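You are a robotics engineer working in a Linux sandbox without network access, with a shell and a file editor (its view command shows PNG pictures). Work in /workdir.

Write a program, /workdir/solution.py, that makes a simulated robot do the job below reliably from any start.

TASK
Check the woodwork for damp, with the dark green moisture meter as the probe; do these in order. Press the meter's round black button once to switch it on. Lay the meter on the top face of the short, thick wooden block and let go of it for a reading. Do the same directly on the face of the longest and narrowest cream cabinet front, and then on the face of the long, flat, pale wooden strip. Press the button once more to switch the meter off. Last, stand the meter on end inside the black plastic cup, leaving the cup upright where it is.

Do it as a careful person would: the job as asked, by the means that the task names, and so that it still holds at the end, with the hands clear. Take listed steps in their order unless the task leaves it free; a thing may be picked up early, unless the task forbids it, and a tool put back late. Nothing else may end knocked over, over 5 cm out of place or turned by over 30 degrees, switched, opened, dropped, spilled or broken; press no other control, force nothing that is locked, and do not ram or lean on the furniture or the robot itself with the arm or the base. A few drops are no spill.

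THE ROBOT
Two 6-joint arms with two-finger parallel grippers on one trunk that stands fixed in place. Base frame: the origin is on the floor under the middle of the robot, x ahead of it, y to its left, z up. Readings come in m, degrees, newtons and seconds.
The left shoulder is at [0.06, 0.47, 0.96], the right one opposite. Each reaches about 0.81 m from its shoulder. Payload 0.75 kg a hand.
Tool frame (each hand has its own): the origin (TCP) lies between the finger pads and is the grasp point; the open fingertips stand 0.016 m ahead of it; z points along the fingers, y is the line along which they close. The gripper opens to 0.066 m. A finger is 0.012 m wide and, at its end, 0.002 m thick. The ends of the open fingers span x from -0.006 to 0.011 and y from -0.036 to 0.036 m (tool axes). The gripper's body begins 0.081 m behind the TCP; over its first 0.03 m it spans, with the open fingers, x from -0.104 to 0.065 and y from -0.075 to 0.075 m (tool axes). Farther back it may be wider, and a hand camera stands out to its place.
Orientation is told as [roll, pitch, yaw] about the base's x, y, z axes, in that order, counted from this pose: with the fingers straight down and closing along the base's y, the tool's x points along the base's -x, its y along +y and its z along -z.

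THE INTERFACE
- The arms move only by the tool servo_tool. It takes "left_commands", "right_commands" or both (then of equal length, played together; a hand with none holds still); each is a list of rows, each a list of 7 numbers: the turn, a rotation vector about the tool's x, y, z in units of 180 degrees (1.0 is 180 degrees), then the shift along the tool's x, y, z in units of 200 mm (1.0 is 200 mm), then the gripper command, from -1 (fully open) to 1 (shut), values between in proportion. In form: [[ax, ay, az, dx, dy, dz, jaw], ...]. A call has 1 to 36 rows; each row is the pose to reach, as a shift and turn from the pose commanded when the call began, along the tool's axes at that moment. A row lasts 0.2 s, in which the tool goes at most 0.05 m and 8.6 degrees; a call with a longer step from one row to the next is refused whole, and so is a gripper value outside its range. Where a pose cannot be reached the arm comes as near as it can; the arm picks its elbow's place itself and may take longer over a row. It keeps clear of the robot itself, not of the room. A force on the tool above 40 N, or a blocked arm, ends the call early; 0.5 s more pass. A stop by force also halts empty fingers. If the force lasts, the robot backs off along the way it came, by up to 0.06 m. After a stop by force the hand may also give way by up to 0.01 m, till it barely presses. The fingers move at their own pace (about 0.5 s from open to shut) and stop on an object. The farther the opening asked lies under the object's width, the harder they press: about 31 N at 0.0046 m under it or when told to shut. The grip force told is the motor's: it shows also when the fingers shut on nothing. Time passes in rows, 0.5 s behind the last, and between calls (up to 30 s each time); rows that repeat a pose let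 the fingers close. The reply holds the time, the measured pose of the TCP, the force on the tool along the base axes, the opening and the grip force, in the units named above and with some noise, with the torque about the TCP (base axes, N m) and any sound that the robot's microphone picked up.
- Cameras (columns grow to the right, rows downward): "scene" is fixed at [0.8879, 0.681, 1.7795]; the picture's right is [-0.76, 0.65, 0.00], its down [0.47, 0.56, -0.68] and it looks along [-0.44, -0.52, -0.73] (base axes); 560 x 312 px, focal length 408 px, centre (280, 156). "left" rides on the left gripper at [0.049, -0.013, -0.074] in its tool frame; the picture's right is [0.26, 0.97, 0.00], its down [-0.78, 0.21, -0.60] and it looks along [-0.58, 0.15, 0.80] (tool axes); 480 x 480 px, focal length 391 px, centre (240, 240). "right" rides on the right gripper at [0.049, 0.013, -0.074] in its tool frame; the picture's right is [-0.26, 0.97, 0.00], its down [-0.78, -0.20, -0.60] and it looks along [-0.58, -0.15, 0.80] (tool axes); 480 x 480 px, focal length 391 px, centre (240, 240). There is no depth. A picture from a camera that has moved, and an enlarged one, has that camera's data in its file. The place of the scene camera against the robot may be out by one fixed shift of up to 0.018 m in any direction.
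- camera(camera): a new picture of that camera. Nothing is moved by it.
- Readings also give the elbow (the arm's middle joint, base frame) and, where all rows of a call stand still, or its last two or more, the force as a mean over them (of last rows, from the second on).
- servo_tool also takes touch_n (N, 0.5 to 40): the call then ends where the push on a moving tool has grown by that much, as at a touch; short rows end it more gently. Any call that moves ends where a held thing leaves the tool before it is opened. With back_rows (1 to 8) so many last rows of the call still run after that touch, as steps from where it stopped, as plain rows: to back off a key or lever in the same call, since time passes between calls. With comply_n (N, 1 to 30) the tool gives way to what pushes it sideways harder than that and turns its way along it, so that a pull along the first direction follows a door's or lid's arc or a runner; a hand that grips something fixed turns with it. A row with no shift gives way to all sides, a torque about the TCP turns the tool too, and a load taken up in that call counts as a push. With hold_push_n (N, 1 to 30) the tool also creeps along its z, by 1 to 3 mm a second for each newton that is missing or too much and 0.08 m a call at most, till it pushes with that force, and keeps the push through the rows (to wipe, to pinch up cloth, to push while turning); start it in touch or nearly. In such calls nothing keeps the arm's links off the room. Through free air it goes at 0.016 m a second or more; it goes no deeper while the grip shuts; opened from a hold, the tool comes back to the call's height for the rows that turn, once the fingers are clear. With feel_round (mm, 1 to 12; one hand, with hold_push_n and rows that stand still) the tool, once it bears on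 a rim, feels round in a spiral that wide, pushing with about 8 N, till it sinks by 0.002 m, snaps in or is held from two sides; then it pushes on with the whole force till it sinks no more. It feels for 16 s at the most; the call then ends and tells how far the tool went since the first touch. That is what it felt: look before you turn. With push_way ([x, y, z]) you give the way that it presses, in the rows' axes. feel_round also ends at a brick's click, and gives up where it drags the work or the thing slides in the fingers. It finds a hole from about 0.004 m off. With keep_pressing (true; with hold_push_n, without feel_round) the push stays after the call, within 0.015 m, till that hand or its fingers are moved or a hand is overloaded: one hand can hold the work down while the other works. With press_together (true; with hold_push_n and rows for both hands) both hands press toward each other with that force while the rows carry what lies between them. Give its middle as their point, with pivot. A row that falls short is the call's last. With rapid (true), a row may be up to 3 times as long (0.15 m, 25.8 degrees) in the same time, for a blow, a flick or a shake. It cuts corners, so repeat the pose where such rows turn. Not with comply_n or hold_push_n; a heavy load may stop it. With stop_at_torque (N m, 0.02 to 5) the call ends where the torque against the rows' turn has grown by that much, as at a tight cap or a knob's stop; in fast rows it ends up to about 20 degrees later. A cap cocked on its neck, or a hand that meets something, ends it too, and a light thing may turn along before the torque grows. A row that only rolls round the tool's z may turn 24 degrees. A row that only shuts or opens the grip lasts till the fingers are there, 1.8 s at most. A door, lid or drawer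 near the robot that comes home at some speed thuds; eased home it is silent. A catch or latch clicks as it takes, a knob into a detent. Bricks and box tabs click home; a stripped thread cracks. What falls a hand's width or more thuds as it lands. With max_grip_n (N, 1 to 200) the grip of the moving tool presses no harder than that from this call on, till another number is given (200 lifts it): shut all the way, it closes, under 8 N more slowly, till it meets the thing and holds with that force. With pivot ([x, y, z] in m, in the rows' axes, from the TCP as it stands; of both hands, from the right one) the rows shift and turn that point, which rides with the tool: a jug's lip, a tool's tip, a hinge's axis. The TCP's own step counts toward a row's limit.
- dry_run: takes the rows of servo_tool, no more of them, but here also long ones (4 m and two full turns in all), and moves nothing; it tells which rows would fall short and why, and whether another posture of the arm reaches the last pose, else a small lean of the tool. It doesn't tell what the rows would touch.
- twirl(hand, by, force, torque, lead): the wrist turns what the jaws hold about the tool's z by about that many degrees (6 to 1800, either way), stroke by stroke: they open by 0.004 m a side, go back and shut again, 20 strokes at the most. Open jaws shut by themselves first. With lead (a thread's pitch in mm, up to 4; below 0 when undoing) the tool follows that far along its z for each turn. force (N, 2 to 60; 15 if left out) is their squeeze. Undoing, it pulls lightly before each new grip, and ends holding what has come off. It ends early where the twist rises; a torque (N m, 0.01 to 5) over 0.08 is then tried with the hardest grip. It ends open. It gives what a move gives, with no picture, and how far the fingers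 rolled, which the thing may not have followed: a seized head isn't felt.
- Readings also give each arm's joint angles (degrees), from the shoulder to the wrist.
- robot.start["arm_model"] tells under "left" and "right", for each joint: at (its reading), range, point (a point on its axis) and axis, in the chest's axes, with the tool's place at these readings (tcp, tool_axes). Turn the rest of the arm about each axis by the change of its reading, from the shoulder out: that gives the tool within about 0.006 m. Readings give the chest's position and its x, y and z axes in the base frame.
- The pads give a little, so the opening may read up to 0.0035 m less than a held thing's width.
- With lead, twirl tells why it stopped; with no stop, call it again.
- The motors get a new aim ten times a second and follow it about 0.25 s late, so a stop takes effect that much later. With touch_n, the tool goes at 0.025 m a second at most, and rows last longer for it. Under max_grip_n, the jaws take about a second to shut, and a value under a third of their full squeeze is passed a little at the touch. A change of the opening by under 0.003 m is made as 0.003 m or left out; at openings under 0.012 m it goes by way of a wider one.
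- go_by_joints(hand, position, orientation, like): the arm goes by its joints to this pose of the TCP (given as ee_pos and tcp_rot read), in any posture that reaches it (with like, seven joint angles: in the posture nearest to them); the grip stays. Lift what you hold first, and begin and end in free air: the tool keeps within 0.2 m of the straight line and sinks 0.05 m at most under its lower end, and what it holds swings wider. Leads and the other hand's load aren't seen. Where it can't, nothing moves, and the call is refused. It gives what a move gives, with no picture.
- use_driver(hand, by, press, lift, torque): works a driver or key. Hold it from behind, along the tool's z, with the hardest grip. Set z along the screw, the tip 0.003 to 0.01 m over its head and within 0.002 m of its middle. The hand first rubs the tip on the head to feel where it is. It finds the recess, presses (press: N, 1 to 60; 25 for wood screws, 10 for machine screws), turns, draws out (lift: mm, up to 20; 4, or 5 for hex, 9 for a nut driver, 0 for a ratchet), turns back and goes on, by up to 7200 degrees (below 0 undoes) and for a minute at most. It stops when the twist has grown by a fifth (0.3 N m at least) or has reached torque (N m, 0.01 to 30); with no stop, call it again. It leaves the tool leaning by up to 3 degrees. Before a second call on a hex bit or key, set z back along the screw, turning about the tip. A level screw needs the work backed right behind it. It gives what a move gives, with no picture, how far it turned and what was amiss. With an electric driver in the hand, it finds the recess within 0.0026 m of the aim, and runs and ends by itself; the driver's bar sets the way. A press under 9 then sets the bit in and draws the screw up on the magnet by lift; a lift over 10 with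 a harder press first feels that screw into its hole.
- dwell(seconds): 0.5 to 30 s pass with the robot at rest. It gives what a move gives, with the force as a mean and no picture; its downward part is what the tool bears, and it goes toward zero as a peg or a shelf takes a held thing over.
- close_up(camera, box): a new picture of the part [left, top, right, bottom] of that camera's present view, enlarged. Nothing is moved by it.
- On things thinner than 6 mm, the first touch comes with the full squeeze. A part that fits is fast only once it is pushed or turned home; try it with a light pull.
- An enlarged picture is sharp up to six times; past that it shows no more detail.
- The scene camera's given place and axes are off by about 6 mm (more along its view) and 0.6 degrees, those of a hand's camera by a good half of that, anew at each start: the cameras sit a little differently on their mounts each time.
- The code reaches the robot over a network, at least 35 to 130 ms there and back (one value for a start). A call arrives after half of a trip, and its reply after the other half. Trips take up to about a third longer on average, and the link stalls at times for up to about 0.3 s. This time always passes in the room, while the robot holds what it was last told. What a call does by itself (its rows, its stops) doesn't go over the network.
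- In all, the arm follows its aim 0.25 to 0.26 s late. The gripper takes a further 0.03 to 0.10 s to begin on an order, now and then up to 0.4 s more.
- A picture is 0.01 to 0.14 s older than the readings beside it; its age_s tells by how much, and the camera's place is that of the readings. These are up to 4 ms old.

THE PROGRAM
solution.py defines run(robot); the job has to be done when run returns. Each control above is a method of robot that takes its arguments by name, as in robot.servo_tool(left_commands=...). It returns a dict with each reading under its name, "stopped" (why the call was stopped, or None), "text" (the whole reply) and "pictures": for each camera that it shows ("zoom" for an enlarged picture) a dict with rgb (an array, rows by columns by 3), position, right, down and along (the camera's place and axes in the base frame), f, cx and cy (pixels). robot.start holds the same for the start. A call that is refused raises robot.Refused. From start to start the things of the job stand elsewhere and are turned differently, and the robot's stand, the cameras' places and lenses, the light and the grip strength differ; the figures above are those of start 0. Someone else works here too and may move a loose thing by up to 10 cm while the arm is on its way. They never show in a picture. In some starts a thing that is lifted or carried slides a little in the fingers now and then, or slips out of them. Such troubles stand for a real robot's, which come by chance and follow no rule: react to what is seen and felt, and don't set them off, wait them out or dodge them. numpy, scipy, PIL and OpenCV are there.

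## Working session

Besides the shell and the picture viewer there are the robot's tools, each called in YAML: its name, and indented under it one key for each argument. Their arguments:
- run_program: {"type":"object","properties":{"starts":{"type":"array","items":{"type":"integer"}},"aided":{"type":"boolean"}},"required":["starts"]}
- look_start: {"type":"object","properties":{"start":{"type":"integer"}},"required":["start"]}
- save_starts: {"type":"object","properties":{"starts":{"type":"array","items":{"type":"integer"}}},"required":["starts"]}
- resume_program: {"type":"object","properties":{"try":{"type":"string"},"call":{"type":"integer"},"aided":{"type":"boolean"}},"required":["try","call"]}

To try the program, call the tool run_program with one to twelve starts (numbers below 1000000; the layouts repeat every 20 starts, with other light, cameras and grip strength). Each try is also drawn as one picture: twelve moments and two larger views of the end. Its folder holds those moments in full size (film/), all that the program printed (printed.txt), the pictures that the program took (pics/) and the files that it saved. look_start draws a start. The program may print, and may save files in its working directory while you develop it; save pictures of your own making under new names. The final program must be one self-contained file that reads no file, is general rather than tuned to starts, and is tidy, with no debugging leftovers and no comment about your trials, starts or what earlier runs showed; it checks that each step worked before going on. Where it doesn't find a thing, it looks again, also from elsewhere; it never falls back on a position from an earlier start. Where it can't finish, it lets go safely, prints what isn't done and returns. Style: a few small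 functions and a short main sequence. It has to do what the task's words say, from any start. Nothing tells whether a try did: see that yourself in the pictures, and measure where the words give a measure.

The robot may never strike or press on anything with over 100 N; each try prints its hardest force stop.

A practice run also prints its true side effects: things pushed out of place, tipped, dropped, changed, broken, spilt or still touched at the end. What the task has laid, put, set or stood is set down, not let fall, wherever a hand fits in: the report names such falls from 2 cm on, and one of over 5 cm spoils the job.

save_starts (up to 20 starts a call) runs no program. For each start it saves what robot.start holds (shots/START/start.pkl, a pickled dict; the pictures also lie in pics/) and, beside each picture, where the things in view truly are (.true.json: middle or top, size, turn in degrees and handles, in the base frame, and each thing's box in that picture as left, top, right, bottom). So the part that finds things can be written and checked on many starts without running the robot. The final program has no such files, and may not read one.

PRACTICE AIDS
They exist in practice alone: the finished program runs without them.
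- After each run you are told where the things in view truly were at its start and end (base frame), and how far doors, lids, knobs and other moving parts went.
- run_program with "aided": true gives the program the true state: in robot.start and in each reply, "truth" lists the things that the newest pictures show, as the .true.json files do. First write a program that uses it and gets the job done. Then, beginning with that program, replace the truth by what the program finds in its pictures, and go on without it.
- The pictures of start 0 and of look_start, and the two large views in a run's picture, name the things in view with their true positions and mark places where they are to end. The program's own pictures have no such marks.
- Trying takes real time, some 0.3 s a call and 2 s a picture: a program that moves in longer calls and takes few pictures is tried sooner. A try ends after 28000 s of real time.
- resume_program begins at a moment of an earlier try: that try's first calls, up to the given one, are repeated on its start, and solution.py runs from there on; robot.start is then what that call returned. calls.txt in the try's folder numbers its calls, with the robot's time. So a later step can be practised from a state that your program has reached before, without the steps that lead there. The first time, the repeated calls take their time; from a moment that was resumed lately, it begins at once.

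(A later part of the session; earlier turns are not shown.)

```bash
cd /workdir; ls; ls dev | head -100; wc -l dev/src.py solution.py; cat dev/build.py
```

```text
dev
pics
runs
shots
solution.py
start0
G.json
ba.py
base.py
build.py
cal.pkl
cal1.py
chk.py
conf.pkl
conf2.pkl
ctx.py
cur.py
cur2.py
data.py
e10.py
e11.py
e12.py
e7.py
e8.py
e9.py
ed.py
em.py
exp1.py
exp2.py
exp3.py
exp4.py
exp5.py
exp6.py
exp7.py
exp8.py
exp9.py
fing.pkl
fits.pkl
fits2.pkl
grip.py
gt.py
holds.pkl
hstat.py
jump.py
lag.py
m0.png
m1.png
m_160.png
m_161.png
m_162.png
m_163.png
mont.py
moved.py
o.png
o2.png
o_003_start0.png
o_003_start20.png
o_003_start9.png
plan0.py
r0.png
r1.png
ref.pkl
rl.py
s1.py
s2.py
src.py
src_012.py
src_021.py
src_023.py
src_025.py
src_030.py
src_031.py
src_032.py
t1.py
t10.py
t11.py
t12.py
t13.py
t14.py
t15.py
t16.py
t17.py
t18.py
t19.py
t2.py
t20.py
t21.py
t22.py
t23.py
t24.py
t25.py
t26.py
t27.py
t28.py
t29.py
t3.py
t30.py
t31.py
t32.py
t33.py
t34.py
t35.py
t36.py
t37.py
t38.py
t39.py
   991 dev/src.py
  1031 solution.py
  2022 total
import sys,re
s=open('dev/src.py').read()
if 'final' in sys.argv:
    s=''.join(l for l in s.splitlines(True) if not re.match(r'\s*note(_pose)?\(',l))
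    open('solution.py','w').write(s)
else:
    s+=open('dev/tail.py').read()
    open('solution.py','w').write(s); open('dev/cur2.py','w').write(s)
```

```bash
cd /workdir; sed -n 1,330p dev/src.py
```

```text
"""Check the woodwork for damp with the moisture meter, then stand the meter in the cup.

Poses are 4x4 matrices in the base frame, lengths are in metres. A thing's origin is the middle
of its underside and its x axis runs along its length (the meter's toward the button end).
"""
import contextlib
import itertools

import cv2
import numpy as np
from numpy.linalg import inv, norm
from scipy.optimize import least_squares
from scipy.spatial import cKDTree
from scipy.spatial.transform import Rotation

X, Y, Z = np.eye(3)


class Mishap(Exception):
    """A step did not go as planned."""


# ---------------------------------------------------------------- geometry

def turn(axis, degrees):
    return Rotation.from_rotvec(np.radians(degrees) * axis).as_matrix()


def frame(position=0.0, rotation=np.eye(3)):
    pose = np.eye(4)
    pose[:3, :3], pose[:3, 3] = rotation, position
    return pose


def screw(change):
    return frame(change[:3], Rotation.from_rotvec(change[3:]).as_matrix())


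def hinge(point, axis, degrees):
    return frame(point, turn(axis, degrees)) @ frame(-point)


def apply(pose, points):
    return points @ pose[:3, :3].T + pose[:3, 3]


def raised(pose, height):
    return frame(height * Z) @ pose


def backed(pose, distance):
    return pose @ frame(-distance * Z)


def gap(pose, other):
    return norm(pose[:3, 3] - other[:3, 3])


def attitude(heading, lean):
    """Fingers down and leaning toward the heading, the camera behind them."""
    return turn(Z, heading) @ turn(Y, 180 - lean)


def ramp(value, low, high):
    return np.clip((value - low) / (high - low), 0, 1)


def slab(length, width, z, radius=0.0, x=0.0):
    """A level loop round a rectangle with rounded corners."""
    angles = np.radians(np.arange(4)[:, None] * 90 + np.linspace(0, 90, 7))
    corners = np.array([[1, 1], [-1, 1], [-1, -1], [1, -1]]) * [length / 2 - radius, width / 2 - radius]
    loop = (corners[:, None] + radius * np.dstack([np.cos(angles), np.sin(angles)])).reshape(-1, 2)
    return np.c_[loop + [x, 0], np.full(len(loop), z)]


def disc(radius, z, x=0.0):
    return slab(2 * radius, 2 * radius, z, radius, x)


def box(low, high, step):
    """Points that fill a box."""
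    spans = [np.linspace(a, b, int(np.ceil((b - a) / step)) + 1) for a, b in zip(low, high)]
    return np.stack(np.meshgrid(*spans), axis=-1).reshape(-1, 3)


def grid(middle, radius, step, z):
    span = np.arange(-round(radius / step), round(radius / step) + 1) * step
    return np.stack(np.broadcast_arrays(middle[0] + span, middle[1] + span[:, None], z), axis=-1)


def resample(loop, count):
    loop = np.vstack([loop, loop[:1]])
    arc = np.r_[0, np.cumsum(norm(np.diff(loop, axis=0), axis=1) + 1e-9)]
    return np.transpose([np.interp((np.arange(count) + 0.5) / count * arc[-1], arc, column) for column in loop.T])


def settle(misses, start, spread, scale):
    """Least squares that shrugs off outliers and keeps the unknowns within their usual spread."""
    def costs(values):
        miss = misses(values) / scale
        return np.r_[np.sign(miss) * np.sqrt(np.log1p(miss**2)), 2 * values / spread]
    return least_squares(costs, start, x_scale=spread, ftol=1e-4).x


# ---------------------------------------------------------------- shapes of the robot and the things

UPPER_ARM, FOREARM, WRIST, LONGEST_SPAN = 0.3059, 0.30, 0.20, 0.597
TIP = np.array([0.004, 0, 0.014])
MIRROR = np.array([[1, -1, 1], [1, 1, 1]])
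FINGER_OUTLINE = np.array([[0.018, 0.046, -0.02], [0.0096, 0.0337, 0.016], [-0.0007, 0.0334, 0.016], [-0.011, 0.0357, -0.02]])
FINGER_HULL = np.vstack([FINGER_OUTLINE, box((-0.023, 0.037, -0.06), (0.027, 0.061, -0.06), 1)])
FINGER = np.vstack([box((-wide, 0.033, z), (max(wide, 0.011), outer, z), 0.012) for z, wide, outer in [
    (0.016, 0.003, 0.036), (0.005, 0.009, 0.042), (-0.006, 0.014, 0.047), (-0.017, 0.018, 0.053),
    (-0.028, 0.021, 0.058), (-0.039, 0.024, 0.06), (-0.05, 0.027, 0.061), (-0.061, 0.027, 0.061)]])
GRIPPER = np.vstack([FINGER, FINGER * MIRROR[0], box((-0.022, -0.075, -0.097), (0.022, 0.075, -0.072), 0.015),
                     box((0.045, -0.026, -0.092), (0.066, 0.026, -0.07), 0.015),
                     box((-0.107, -0.024, -0.135), (-0.045, 0.024, -0.092), 0.025)])

WORK_AREA, WORK_RADIUS = np.array([0.5, 0, 0.85]), 0.45
BUTTON, DISPLAY, LABEL = np.array([[0.0148, 0, 0.035], [-0.0297, 0, 0.0268], [0.0502, 0, 0.0268]])


class Thing:
    """A convex body with a colour, and where it was last seen.

    Its marks are convex shapes on it, each with a shade: 1 if lighter than the rest, -1 if darker, else 0.
    """

    def __init__(self, name, colour, body, marks=()):
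        self.name, self.colour, self.body, self.marks = name, colour, np.vstack(body), list(marks)
        self.length, self.height = np.ptp(self.body[:, 0]), self.body[:, 2].max()
        self.pose = frame(WORK_AREA)

    def middle(self):
        return apply(self.pose, self.height / 2 * Z)

    def hull(self, pose=None):
        return apply(self.pose if pose is None else pose, np.vstack([self.body] + [shape for shape, _ in self.marks]))

    @contextlib.contextmanager
    def unmarked(self):
        """For a while, know the thing by its outline alone."""
        marks, self.marks = self.marks, []
        try:
            yield
        finally:
            self.marks = marks

    def top(self):
        """Points that cover its top face."""
        rim = self.body[self.body[:, 2] == self.height]
        return apply(self.pose, np.vstack([resample(rim * [k, k, 1], int(600 * self.length)) for k in (0.3, 0.65, 1)]))


def things():
    rounding = [(0.0063 * (1 - np.cos(angle)), 0.013 + side * (0.0067 + 0.0063 * np.sin(angle)))
                for angle in np.radians([0, 30, 60, 90]) for side in (-1, 1)]
    button = np.vstack([disc(0.0107, 0), disc(0.0107, -0.0085)]) + BUTTON
    return (Thing("meter", "green", [slab(0.12 - 2 * inset, 0.055 - 2 * inset, z, 0.01 - inset) for inset, z in rounding],
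                  [(button, -1), (slab(0.0224, 0.0448, 0) + DISPLAY, 1), (slab(0.0103, 0.0413, 0) + LABEL, 0)]),
            Thing("block", "wood", [slab(0.12, 0.05, 0), slab(0.12, 0.05, 0.038)], [(slab(0.12, 0.05, 0.038), 0)]),
            Thing("strip", "wood", [slab(0.28, 0.066, 0.006), slab(0.28, 0.066, 0.019)], [(slab(0.28, 0.066, 0.019), 0)]),
            Thing("cup", "black", [disc(0.033, 0.002), disc(0.0417, 0.095)], [(disc(0.0415, 0.095), 0)]),
            Thing("cabinet front", None, [slab(0.775, 0.24, 0.019)], [(slab(0.645, 0.11, 0.019), 0)]))


# ---------------------------------------------------------------- seeing

def camera_pose(picture):
    return frame(picture["position"], np.transpose([picture[axis] for axis in ("right", "down", "along")]))


def sample(image, pixels):
    return cv2.remap(image, (pixels - 0.5).astype("f4"), None, cv2.INTER_LINEAR)


class Shot:
    """A picture, its camera's pose, its colours (balanced on the pale bench) and which pixels count."""

    def __init__(self, picture, pose, hidden=(), cast=None):
        self.pose, self.focal, self.centre = pose, picture["f"], np.array([picture["cx"], picture["cy"]])
        self.grey = cv2.cvtColor(picture["rgb"], cv2.COLOR_RGB2GRAY)
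        self.image = cv2.GaussianBlur(picture["rgb"].astype("f4"), (0, 0), 1.0)
        self.seen = np.ones(self.grey.shape, "f4")
        self.hide(hidden)
        tone = np.log(self.image + 6)
        pale = (tone.sum(axis=2) >= np.percentile(tone.sum(axis=2), 65)) & (picture["rgb"].max(axis=2) < 250)
        white = np.median(tone[pale], axis=0)
        self.cast = white - white[1] if cast is None else cast
        red, green, blue = np.moveaxis(tone - white[1] - self.cast, 2, 0)
        self.colours = {"green": ramp(green - np.maximum(red, blue + 0.03), 0, 0.08) * ramp(green, 0, -0.3),
                        "wood": ramp(red - blue, 0.2, 0.4) * ramp(green, -1.4, -1.0),
                        "brown": ramp(red - green, 0.07, 0.14),
                        "black": ramp(np.maximum(red, green), -0.9, -1.3)}

    def project(self, points):
        local = apply(inv(self.pose), points)
        return self.centre + self.focal * local[..., :2] / np.maximum(local[..., 2:], 0.005)

    def share(self, colour, points):
        return sample(self.colours[colour], self.project(points)[None]).mean()

    def hide(self, bodies):
        for body in bodies:
            hull = cv2.convexHull(self.project(body).astype("i4"))
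            cv2.polylines(cv2.fillConvexPoly(self.seen, hull, 0), [hull], True, 0, len(self.seen) // 40)
        return self


def search(shots, thing, middle, radius, step=0.004):
    """The level pose near the middle at which the thing's outline best encloses its colour, and how well."""
    level, size = middle[2] + thing.height / 2, thing.length / 2 + 0.01 + thing.height
    plane, half = grid(middle, radius + size, step, level), int(size / step) + 4
    poses = [frame(middle, turn(Z, yaw)) for yaw in range(0, 180, 6)]
    sums = np.zeros((4, len(poses), *plane.shape[:2]), "f4")
    for shot in shots:
        pixels, eye = shot.project(plane), shot.pose[:3, 3]
        seen, colour = sample(shot.seen, pixels), sample(shot.colours[thing.colour] * shot.seen, pixels)
        if any(shade for _, shade in thing.marks):
            colour = cv2.morphologyEx(colour, cv2.MORPH_CLOSE, np.ones((7, 7))) * seen
        for i, pose in enumerate(poses):
            rays = apply(pose, thing.body) - eye
            shadow = (eye + rays * (level - eye[2]) / rays[:, 2:] - middle)[:, :2] / step + half
            inside = cv2.fillConvexPoly(np.zeros((2 * half + 1,) * 2, "f4"), cv2.convexHull(shadow.round().astype("i4")), 1)
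            around = cv2.dilate(inside, np.ones((9, 9))) - inside
            for k, (image, kernel) in enumerate(itertools.product((colour, seen), (inside, around))):
                sums[k, i] += cv2.filter2D(image, -1, kernel / max(kernel.sum(), 1), borderType=cv2.BORDER_CONSTANT)
    score = sums[0] / np.maximum(sums[2], 0.8) - 1.5 * (sums[1] + 0.03) / (sums[3] + 0.06)
    score[:, norm(plane[..., :2] - middle[:2], axis=2) > radius] = -1
    i, row, column = np.unravel_index(score.argmax(), score.shape)
    return frame([*plane[row, column, :2], middle[2]], poses[i][:3, :3]), score.max()


def search_lines(shots, thing, middle, radius, step=0.004):
    """The level pose near the middle at which the thing's outline and marks best lie along edges of the pictures."""
    half = int(norm(thing.body, axis=1).max() / step) + 2
    plane = grid(middle, radius + half * step, step, middle[2] + thing.height)
    views, grain = 1, 0  # directions are complex numbers with the angle doubled, so that opposite ones are alike
    for shot in shots:
        pixels = shot.project(plane)
        along_y, along_x = np.gradient(np.log(sample(shot.image, pixels) + 6), axis=(0, 1))
        slope, seen = ((along_x + 1j * along_y)**2).sum(axis=2), cv2.erode(sample(shot.seen, pixels), np.ones((5, 5)))
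        views, grain = views + seen, grain + seen * np.exp(1j * np.angle(slope)) * np.minimum(np.abs(slope)**0.5, 0.1)
    grain = cv2.GaussianBlur(np.dstack([grain.real / views, grain.imag / views]).astype("f4"), (0, 0), 0.8)
    found = []
    for yaw in range(180):
        lines = np.zeros((2 * half + 1, 2 * half + 1, 2), "f4")
        for loop in (thing.body, thing.marks[0][0]):
            x, y, _ = turn(Z, yaw) @ resample(loop, 1000).T / step + half + 0.5
            across = -np.exp(2j * np.angle(np.gradient(x + 1j * y)))
            lines[y.astype(int), x.astype(int)] = np.c_[across.real, across.imag]
        score = cv2.matchTemplate(grain, lines, cv2.TM_CCORR) / lines.any(axis=2).sum()
        row, column = np.unravel_index(score.argmax(), score.shape)
        found.append((score.max(), frame([*plane[row + half, column + half, :2], middle[2]], turn(Z, yaw))))
    return max(found, key=lambda pair: pair[0])[1]


def edges(shot, thing, pose, reach):
    """Points on the outlines of the thing and its marks, with the picture's edge next to each: place, normal, strength."""
    loops, shades = [], []
    for shape, shade in [(thing.body, 0)] + thing.marks:
        outline = shape[cv2.convexHull(shot.project(apply(pose, shape)).astype("f4"), returnPoints=False)[:, 0]]
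        fine = resample(outline, int(np.ptp(outline, axis=0).sum() * 1200) + 60)
        arc = np.cumsum(norm(np.diff(shot.project(apply(pose, fine)), axis=0), axis=1))
        loops.append(fine[np.unique(arc // np.clip(arc[-1] / 20, 1, 6), return_index=True)[1]])
        shades += [[shade]] * len(loops[-1])
    points, ahead = np.vstack(loops), np.vstack([np.roll(loop, -1, axis=0) for loop in loops])
    pixels = shot.project(apply(pose, points))
    along = shot.project(apply(pose, ahead)) - pixels
    along /= norm(along, axis=1, keepdims=True) + 1e-9
    inward, offsets = along[:, ::-1] * [-1, 1], np.arange(-reach - 1, reach + 1.1, 0.5)
    lines = pixels[:, None] + offsets[:, None] * inward[:, None]
    change = 2 * np.gradient(sum(sample(shot.image, lines + side * along[:, None]) for side in (-2, 0, 2)) / 3, axis=1)
    slope = norm(change, axis=2) * (change.sum(axis=2) * shades >= 0)
    before, here, after = slope[:, :-2], slope[:, 1:-1], slope[:, 2:]
    peak = here * (here >= before) * (here >= after) * (here > 1)
    best = np.arange(len(points)), (peak * np.exp(-2 * (offsets[1:-1] / reach)**2)).argmax(axis=1)
    fraction = (before - after)[best] / (4 * (before - 2 * here + after)[best] - 1e-6)
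    offset = np.where(peak[best] > 0, offsets[1:-1][best[1]] + np.clip(fraction, -0.25, 0.25), 10 * reach)
    seen = sample(shot.seen, lines).min(axis=1) > 0.99
    return points[seen], (pixels + offset[:, None] * inward)[seen], inward[seen], ramp(peak[best], 1, 3.5)[seen]


def stray(shot, thing, pose):
    """How much of the thing's colour shows round about its outline and on its dark marks, against how much shows on it."""
    colour = ramp(shot.colours[thing.colour], 0.3, 0.7) * shot.seen
    inside = np.zeros_like(colour)
    for shape, fill in [(thing.body, 1)] + [(shape, 0) for shape, shade in thing.marks if shade < 0]:
        cv2.fillConvexPoly(inside, cv2.convexHull(shot.project(apply(pose, shape)).astype("i4")), fill)
    around = cv2.dilate(inside, np.ones((61, 61))) - inside
    return (colour * around + 0.005 * shot.seen * inside).sum() / max((colour * inside).sum(), 1)


# How far a pose may be off its guess: along, and about, the thing's own axes.
SAME_LEVEL = (0.02, 0.02, 0.0003, 1e-5, 1e-5, 0.2)
ANY_LEVEL = (0.02, 0.02, 0.02, 1e-5, 1e-5, 0.2)
TILTED = (0.02, 0.02, 0.02, 0.2, 0.2, 0.2)
PINCHED = (0.01, 0.002, 0.005, 0.02, 0.15, 0.02)
PROPS = [hinge(0.013 * Z, axis, degrees) for axis in (X, Y) for degrees in (-22, 22)]


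def fit(shots, thing, guesses, spread):
    """The best of the guesses once refined on the pictures' edges, and the share of its lines that have an edge."""
    results = []
    for guess in guesses:
        change = np.zeros(6)
        zoom = np.mean([shot.focal / norm(shot.pose[:3, 3] - apply(guess, thing.height * Z)) for shot in shots])
        for reach in np.maximum(np.array([0.009, 0.005, 0.002, 0.001]) * zoom, 2):
            found = [edges(shot, thing, guess @ screw(change), reach) for shot in shots]

            def misses(change):
                pose = guess @ screw(change)
                return np.concatenate([((shot.project(apply(pose, points)) - pixels) * normals).sum(axis=1)
                                       for shot, (points, pixels, normals, _) in zip(shots, found)])
            change = settle(misses, change, np.array(spread), reach / 3)
        pose, strengths = guess @ screw(change), np.concatenate([strength for *_, strength in found])
        quality = strengths[np.abs(misses(change)) < 0.75 * reach].sum() / max(len(strengths), 60)
        if thing.colour == "green":
            quality -= 2 * np.median([stray(shot, thing, pose) for shot in shots])
        results.append((pose, quality))
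    return max(results, key=lambda result: result[1])


def recognise(shots, thing, radius):
    """Look for the thing round its last pose, and update that pose.

    One view tells heights poorly, so there the last level comes first; then higher or lower, then propped up.
    """
    rises, level = np.arange(-0.04, 0.05, 0.02), [frame()]
    rounds = [([0], level, SAME_LEVEL, 0.66), (rises, level, ANY_LEVEL, 0.5), (rises, PROPS, TILTED, 0.6)]
```

```bash
cd /workdir; sed -n 330,660p dev/src.py
```

```text
    rounds = [([0], level, SAME_LEVEL, 0.66), (rises, level, ANY_LEVEL, 0.5), (rises, PROPS, TILTED, 0.6)]
    for rises, rocks, spread, enough in rounds if len(shots) == 1 else rounds[1:]:
        found = [search(shots, thing, thing.pose[:3, 3] + rise * Z, radius) for rise in rises]
        best = max(score for _, score in found)
        guesses = [pose @ frame(0, turn(Z, yaw)) @ rock
                   for pose, score in found if score > max(0.75 * best, 0.15) for yaw in (0, 180) for rock in rocks]
        note("rec", thing.name, np.round([s for _, s in found], 2))
        if thing.colour == "wood":  # so is much else: the less the colour fits, the better the edges have to
            enough = max(enough, 1.1 - best)
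        if guesses and track(shots, thing, guesses, spread, enough):
            return True
    return False


def track(shots, thing, guesses, spread, enough):
    """Fit the thing and, if the pictures show it, bring its pose up to date. Only a plain tilt is believed."""
    pose, quality = fit(shots, thing, guesses, spread)
    if spread is TILTED and pose[2, 2] > 0.99:
        face, yaw = apply(pose, thing.height * Z), np.degrees(np.arctan2(pose[1, 0], pose[0, 0]))
        level = frame(face - thing.height * Z, turn(Z, yaw))
        pose, quality = fit(shots, thing, [raised(level, rise) for rise in (0, -0.004, 0.004)], ANY_LEVEL)
    note_pose(thing, pose, quality)
    if quality > enough:
        thing.pose = pose
    return quality > enough


def display_lit(shot, meter):
    """Whether dark figures stand on the meter's display."""
    pixels = shot.project(apply(meter.pose, box((-0.007, -0.017, 0), (0.007, 0.017, 0), 0.0005) + DISPLAY))[None]
    dark, light = np.percentile(sample(shot.grey, pixels), (4, 60))
    note("display", round(dark / light, 2))
    return dark < 0.75 * light


def clutter(shots, middle, step=0.004):
    """Tops of the other things that stand about: where all views show bare wood or fine detail."""
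    space = np.array([grid(middle, 0.34, step, middle[2] + rise) for rise in np.arange(0, 0.088, step)])
    views = votes = 0
    for shot in shots:
        pixels = shot.project(space.reshape(-1, *space.shape[2:]))
        corners = cv2.cornerMinEigenVal(np.log(shot.image.mean(axis=2) + 15), 13)
        busy = np.maximum(ramp(np.sqrt(np.abs(corners)), 0.014, 0.028), shot.colours["brown"])
        views, votes = views + sample(shot.seen, pixels), votes + sample(busy * shot.seen, pixels)
    filled = (votes > np.maximum(views - 0.8, 2.2)).reshape(space.shape[:3])
    height = cv2.medianBlur(filled.sum(axis=0).astype("f4"), 3) * step
    return (space[0] + height[..., None] * Z)[height > 0.034]


def fingertips(lens, shots):
    """Where the fingertips show: theirs are the only edges that stay put from view to view."""
    still = np.median([np.hypot(*np.gradient(shot.image.mean(axis=2))) for shot in shots], axis=0)
    still = cv2.GaussianBlur(np.minimum(still, 8), (0, 0), 1.5)
    shifts = np.mgrid[-30:31, -30:31].reshape(2, -1).T
    for side in MIRROR:
        corners = lens.project(FINGER_OUTLINE * side)
        outline = np.vstack([np.linspace(corners[i], corners[i] + share * (corners[j] - corners[i]), 20)
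                             for i, j, share in ((1, 0, 0.4), (1, 2, 1), (2, 3, 0.4))])
        yield corners[1] + shifts[sample(still, outline + shifts[:, None]).sum(axis=1).argmax()]


def matches(shots):
    """For each two views, the rays (in camera axes) to details that both show."""
    sift, features = cv2.SIFT_create(contrastThreshold=0.01), {}
    for i, shot in enumerate(shots):
        keys, looks = sift.detectAndCompute(shot.grey, cv2.erode(shot.seen, np.ones((21, 21))).astype("u1"))
        if len(keys) > 1:
            rays = np.c_[(cv2.KeyPoint_convert(keys) + 0.25 - shot.centre) / shot.focal, np.ones(len(keys))]
            features[i] = rays / norm(rays, axis=1, keepdims=True), np.sqrt(looks / looks.sum(axis=1, keepdims=True))
    for (i, (rays, looks)), (j, (other_rays, other_looks)) in itertools.combinations(features.items(), 2):
        best = [a for a, b in cv2.BFMatcher().knnMatch(looks, other_looks, k=2) if a.distance < 0.8 * b.distance]
        yield i, j, rays[[match.queryIdx for match in best]], other_rays[[match.trainIdx for match in best]]


# ---------------------------------------------------------------- an arm with its gripper and camera

class Hand:
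    def __init__(self, robot, side):
        self.robot, self.side, self.reply, self.jaw = robot, side, robot.start, -1.0
        self.model = robot.start["arm_model"][side]
        self.chest = np.array(robot.start["chest position"])
        self.shoulder = self.chest + self.model["point"][1]
        self.errors = np.zeros(9)  # of the six joint readings and of the camera's aim, in radians
        self.mount = inv(self.pose()) @ camera_pose(robot.start["pictures"][side])
        self.cast = None
        self.outset, self.home = self.pose(), frame(self.shoulder + [0.19, 0, 0.19], attitude(0, 0))

    def reading(self, reply):
        tilt = Rotation.from_euler("xyz", reply[self.side + "_tcp_rot"], degrees=True).as_matrix()
        return frame(reply[self.side + "_ee_pos"], tilt @ turn(Y, 180))

    def pose(self, reply=None):
        """The tool's pose as read, corrected for the errors of the joint readings."""
        reply, read, true = reply or self.reply, frame(self.chest), frame(self.chest)
        for joint, error in zip((0, 1, 3, 4, 5, 6), self.errors):
            point, axis = np.array(self.model["point"][joint]), np.array(self.model["axis"][joint])
            angle = reply[self.side + "_joint angles"][joint] - self.model["at"][joint]
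            read, true = read @ hinge(point, axis, angle), true @ hinge(point, axis, angle + np.degrees(error))
        return true @ inv(read) @ self.reading(reply)

    def eye(self, reply):
        return self.pose(reply) @ screw(np.r_[TIP, self.errors[6:]]) @ frame(-TIP) @ self.mount

    def photograph(self):
        self.reply = {**self.robot.dwell(seconds=0.5), **self.robot.camera(camera=self.side)}
        return self.reply

    def shot(self, reply=None):
        reply = reply or self.photograph()
        finger = FINGER_HULL - Y * (0.033 - reply[self.side + "_gripper_width"] / 2)
        fingers = [apply(self.pose(reply), finger * side) for side in MIRROR]
        return Shot(reply["pictures"][self.side], self.eye(reply), fingers, self.cast)

    def calibrate(self, replies):
        """Find the camera's mount from the fingertips, and the joints' errors from views that have to agree."""
        shots, lens = [self.shot(reply) for reply in replies], Shot(replies[0]["pictures"][self.side], self.mount)
        self.cast = np.median([shot.cast for shot in shots], axis=0)
        tips, pairs = list(fingertips(lens, shots)), list(matches(shots))
        shift = settle(lambda change: (lens.project(apply(screw(change), FINGER_OUTLINE[1] * MIRROR)) - tips).ravel() / 10,
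                       np.zeros(6), np.repeat([0.1, 0.15], 3), 1)
        self.mount = inv(screw(shift)) @ self.mount
        linked = np.eye(9)  # the wrist's errors turn the tool far more than they shift it
        linked[(0, 1, 2), (3, 4, 4)] = -0.37, 0.1, -0.25

        def misses(values):
            self.errors = linked @ values
            eyes, found = [self.eye(reply) for reply in replies], []
            for i, j, rays, other_rays in pairs:
                base, rays, other_rays = (eyes[i] - eyes[j])[:3, 3], rays @ eyes[i][:3, :3].T, other_rays @ eyes[j][:3, :3].T
                planes = np.cross(base, rays), np.cross(base, other_rays)
                found.append(lens.focal * (planes[0] * other_rays).sum(axis=1) / norm(np.hstack(planes), axis=1))
            return np.concatenate(found)
        values = np.zeros(9)
        for scale in (12, 6, 3, 1.5):
            values = settle(misses, values, np.repeat([0.002, 0.06, 0.004], 3), scale)
        note("cal", self.side, int((np.abs(misses(values)) < 1).sum()), (linked @ values * 1000).round())
        self.errors = linked @ values

    def posture(self, pose):
        """The wrist's distance from the shoulder, and its three joint angles, at this pose of the tool."""
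        wrist = backed(pose, WRIST)[:3, 3] - self.shoulder
        span = norm(wrist)
        bend = np.arccos(min(1, (span**2 + FOREARM**2 - UPPER_ARM**2) / (2 * span * FOREARM)))
        forearm = Rotation.from_euler("yz", [bend - np.arcsin(wrist[2] / span), np.arctan2(wrist[1], wrist[0])])
        m = forearm.as_matrix().T @ pose[:3, :3]
        return span, *np.degrees([np.arctan2(m[1, 2], -m[2, 2]), np.arccos(np.clip(m[0, 2], -1, 1)), np.arctan2(m[0, 1], -m[0, 0])])

    def slack(self, pose):
        """How far a pose lies within the arm's reach; a degree counts as a millimetre."""
        span, roll, pitch, spin = self.posture(pose)
        degrees = min(95 - abs(roll), 124 - pitch, pitch - 20, 165 - abs(spin), -100 * pose[2, 2] - 40)
        return min(LONGEST_SPAN - span, span - 0.27, degrees / 1000)

    def within_reach(self, pose):
        wrist = backed(pose, WRIST)[:3, 3] - self.shoulder
        room = np.sqrt(max(LONGEST_SPAN**2 - wrist[2]**2, 0.01))
        return frame(-wrist * [1, 1, 0] * max(0, 1 - room / norm(wrist[:2]))) @ pose

    def way(self, start, goal, pace):
        """Poses on a straight line from start to goal, with the wrist's last joint turning evenly."""
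        axis = np.cross(start[:3, 2], goal[:3, 2])
        axis, swing = axis / max(norm(axis), 1e-9), np.degrees(np.arctan2(norm(axis), start[:3, 2] @ goal[:3, 2]))
        spins = [self.posture(self.within_reach(pose))[3] for pose in (start, goal)]

        def between(share):
            pose = self.within_reach(frame((start + share * (goal - start))[:3, 3], turn(axis, share * swing) @ start[:3, :3]))
            return pose @ frame(0, turn(Z, np.interp(share, (0, 1), spins) - self.posture(pose)[3]))
        trial = np.array([between(share) for share in np.linspace(0, 1, 13)])
        steps = inv(trial[:-1]) @ trial[1:]
        turns = np.degrees(Rotation.from_matrix(steps[:, :3, :3]).magnitude())
        count = int(12 * max(norm(steps[:, :3, 3], axis=1).max() / pace, turns.max() / min(7.5, 250 * pace))) + 1
        return [between(row / count) for row in range(1, count + 1)]

    def servo(self, rows, **options):
        self.reply = self.robot.servo_tool(**{self.side + "_commands": [[*row, self.jaw] for row in rows]}, **options)

    def move(self, goal, pace):
        """One move toward the goal. With the arm stretched out, friction alone can stop it, which is no mishap."""
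        start, held = self.pose(), self.holds()
        way = np.array(self.way(start, goal, pace)[:36])
        turns = Rotation.from_matrix(start[:3, :3].T @ way[:, :3, :3]).as_rotvec()
        shifts = (way - start)[:, :3, 3] @ self.reading(self.reply)[:3, :3]
        self.servo(np.c_[turns / np.pi, shifts / 0.2].tolist())
        if held and not self.holds():
            raise Mishap("the meter slipped from the fingers")
        if self.reply["stopped"] and self.posture(start)[0] < 0.57 and self.posture(goal)[0] < 0.57:
            raise Mishap("the arm was stopped on its way")

    def miss(self, goal):
        """How far the tool is off a pose; being too high counts least."""
        pose, goal = self.pose(), self.within_reach(goal)
        off, angle = (pose - goal)[:3, 3], Rotation.from_matrix(pose[:3, :3].T @ goal[:3, :3]).magnitude()
        return max(norm(off[:2]), -off[2] / 1.5, off[2] / 4, angle / 10)

    def go(self, goal, tolerance, pace=0.03):
        """The soft joints fall short, so move again until the readings are at the goal."""
        for _ in range(6):
            if self.miss(goal) < tolerance:
                return
            self.move(goal, pace)
        if self.miss(goal) > tolerance + 0.006:
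            raise Mishap("the hand does not get to its place")

    def sink(self, goal, beyond):
        """Step down to the goal and a little beyond, or until the tool bears on something; tells its offset from the goal.

        The joints are soft, so a step that the tool does not follow adds only a few newtons.
        """
        above, owed = (self.pose() - goal)[2, 3], 0
        while above > -beyond and owed < 0.06:
            step = 0.012 if above > 0.012 else 0.005
            self.move(raised(goal, above - step) if above > 0.012 else raised(self.pose(), -step), 0.004)
            sunk = above - (self.pose() - goal)[2, 3]
            above, owed = above - sunk, owed + step - sunk
            if sunk < 0.002 and self.reply[self.side + "_force"][2] > 11:
                break
        note("sink", round(owed * 1000), ((self.pose() - goal)[:3, 3] * 1000).round(1), self.reply[self.side + "_force"])
        return (self.pose() - goal)[:3, 3]

    def tap(self, depth):
        """Down and up again, briskly: a button that is eased through its switching point can switch twice."""
        down = -self.reading(self.reply)[2, :3]
        depths = [*np.arange(0.01, depth, 0.01), depth, depth, depth - 0.048, depth - 0.09]
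        self.servo([[0, 0, 0, *down * row / 0.2] for row in depths])

    def grip(self, shut, force=200):
        self.jaw = 1.0 if shut else -1.0
        self.servo([[0.0] * 6] * 5, max_grip_n=force)

    def holds(self):
        return self.jaw > 0 and self.reply[self.side + "_gripper_width"] > 0.045

    def vantages(self, point, distance, tilts):
        """The poses within reach from which the camera looks down on the point."""
        views = (frame(point, turn(Z, azimuth) @ turn(Y, 180 - tilt) @ turn(Z, roll))
                 for tilt in tilts for azimuth in range(0, 360, 30) for roll in range(0, 360, 30))
        return [pose for pose in (backed(view, distance) @ inv(self.mount) for view in views) if self.slack(pose) > 0.014]

    def variety(self, poses, count):
        """Some of the poses, as unlike each other as can be."""
        traits = np.array([[*(pose @ self.mount)[:3, 2] * 200, *np.multiply(self.posture(pose)[1:], (0.7, 0.5, 0.7))] for pose in poses])
        chosen = [traits[:, 2].argmin()]
        while len(chosen) < count:
            chosen.append(cKDTree(traits[chosen]).query(traits)[0].argmax())
        return sorted((poses[i] for i in chosen), key=lambda pose: self.posture(pose)[3])


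# ---------------------------------------------------------------- the bench and what is done on it

HOVER = 0.04
STAND_OFF = frame([0.035, 0, -0.085])  # from here the camera has a good view of where the fingers work
SLIDES = [frame(0.007 * steps * X) for steps in range(-4, 5)]
SIDESTEPS = [frame(0.007 * steps * Y) for steps in (0, -1, 1)]
ROCKS = [hinge(0.013 * Z, axis, degrees) for axis, degrees in ((X, 0), (X, -12), (X, 12), (Y, -8), (Y, 8))]


def grips(offsets, leans):
    """(cost, tool pose in the meter's frame) for pinching the meter's sides, so far behind its middle."""
    return [(200 * abs(offset) + 0.03 * lean, frame(0, turn(Z, end)) @ frame([-offset, 0, 0.009], attitude(0, lean)) @ frame(-TIP))
            for offset in offsets for lean in leans for end in (0, 180)]


class Bench:
    def __init__(self, robot):
        self.robot, self.left, self.right = robot, Hand(robot, "left"), Hand(robot, "right")
        self.meter, self.block, self.strip, self.cup, self.front = things()
        self.clutter = np.zeros((0, 3))
        self.held = None  # the meter's pose in the frame of the tool that holds it

    # finding things

    def overview(self):
        picture = self.robot.camera(camera="scene")["pictures"]["scene"]
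        return Shot(picture, camera_pose(picture), [apply(hand.pose(), self.outline(hand)) for hand in (self.left, self.right)])

    def outline(self, hand):
        """Points of the gripper and of what it holds, in the tool's frame."""
        return np.vstack([GRIPPER, self.meter.hull(self.held)]) if hand.holds() else GRIPPER

    def overviews(self, *hands):
        """Two looks from the scene camera, with the hands in different places: in either they may hide a thing."""
        for hand in hands:
            self.travel(hand, hand.outset)
        first = self.overview()
        for hand in hands:
            self.travel(hand, hand.home)
        return first, self.overview()

    def spot(self, thing, shots, ruled_out=()):
        """Roughly place a thing anywhere in the work area."""
        hidden = [*ruled_out, self.strip.hull()] if thing is self.block else ruled_out
        thing.pose = search([shot.hide(hidden) for shot in shots], thing, WORK_AREA, WORK_RADIUS, step=0.005)[0]

    def locate(self, hand, thing):
        """Look at a thing from near by; failing that from farther off, and wherever the scene camera sees its like."""
        last_seen, tried = thing.pose, []
        for attempt in range(6):
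            if attempt > 1:
                self.spot(thing, self.overviews(hand), tried)
                tried.append(thing.hull())
            spin = hand.posture(hand.pose())[3]
            poses = hand.vantages(thing.middle(), 0.19 + thing.length / 2 + 0.08 * (attempt > 0), (8, 18, 28, 36, 45))
            if not poses:
                continue
            self.travel(hand, min(poses, key=lambda pose: (pose @ hand.mount)[2, 2] + abs(hand.posture(pose)[3] - spin) / 1000))
            shot = hand.shot().hide([] if thing is self.meter else [self.meter.hull()])
            if recognise([shot], thing, 0.13):
                return shot
            if thing is self.meter and self.face_down(shot):
                self.turn_over(hand)
        thing.pose = last_seen
        raise Mishap(f"the {thing.name} is not to be found within reach")

    @staticmethod
    def views(hand, point):
        """Calibrate a hand on views of the surroundings of a point, and return them."""
        poses, replies = hand.vantages(point, 0.38, (8, 18, 28, 36)), []
        if not poses:
            raise Mishap("the things are out of reach")
        for pose in hand.variety(poses, 7):
            hand.go(pose, 0.03)
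            replies.append(hand.photograph())
        hand.calibrate(replies)
        return [hand.shot(reply) for reply in replies]

    def study(self, hand, *wanted):
        """Views in which the things are recognised; they are taken anew if a thing had to be sought elsewhere."""
        for _ in range(2):
            shots = self.views(hand, np.mean([thing.middle() for thing in wanted], axis=0))
            missing = [thing for thing in wanted if not recognise(shots, thing, 0.13)]
            if not missing:
```

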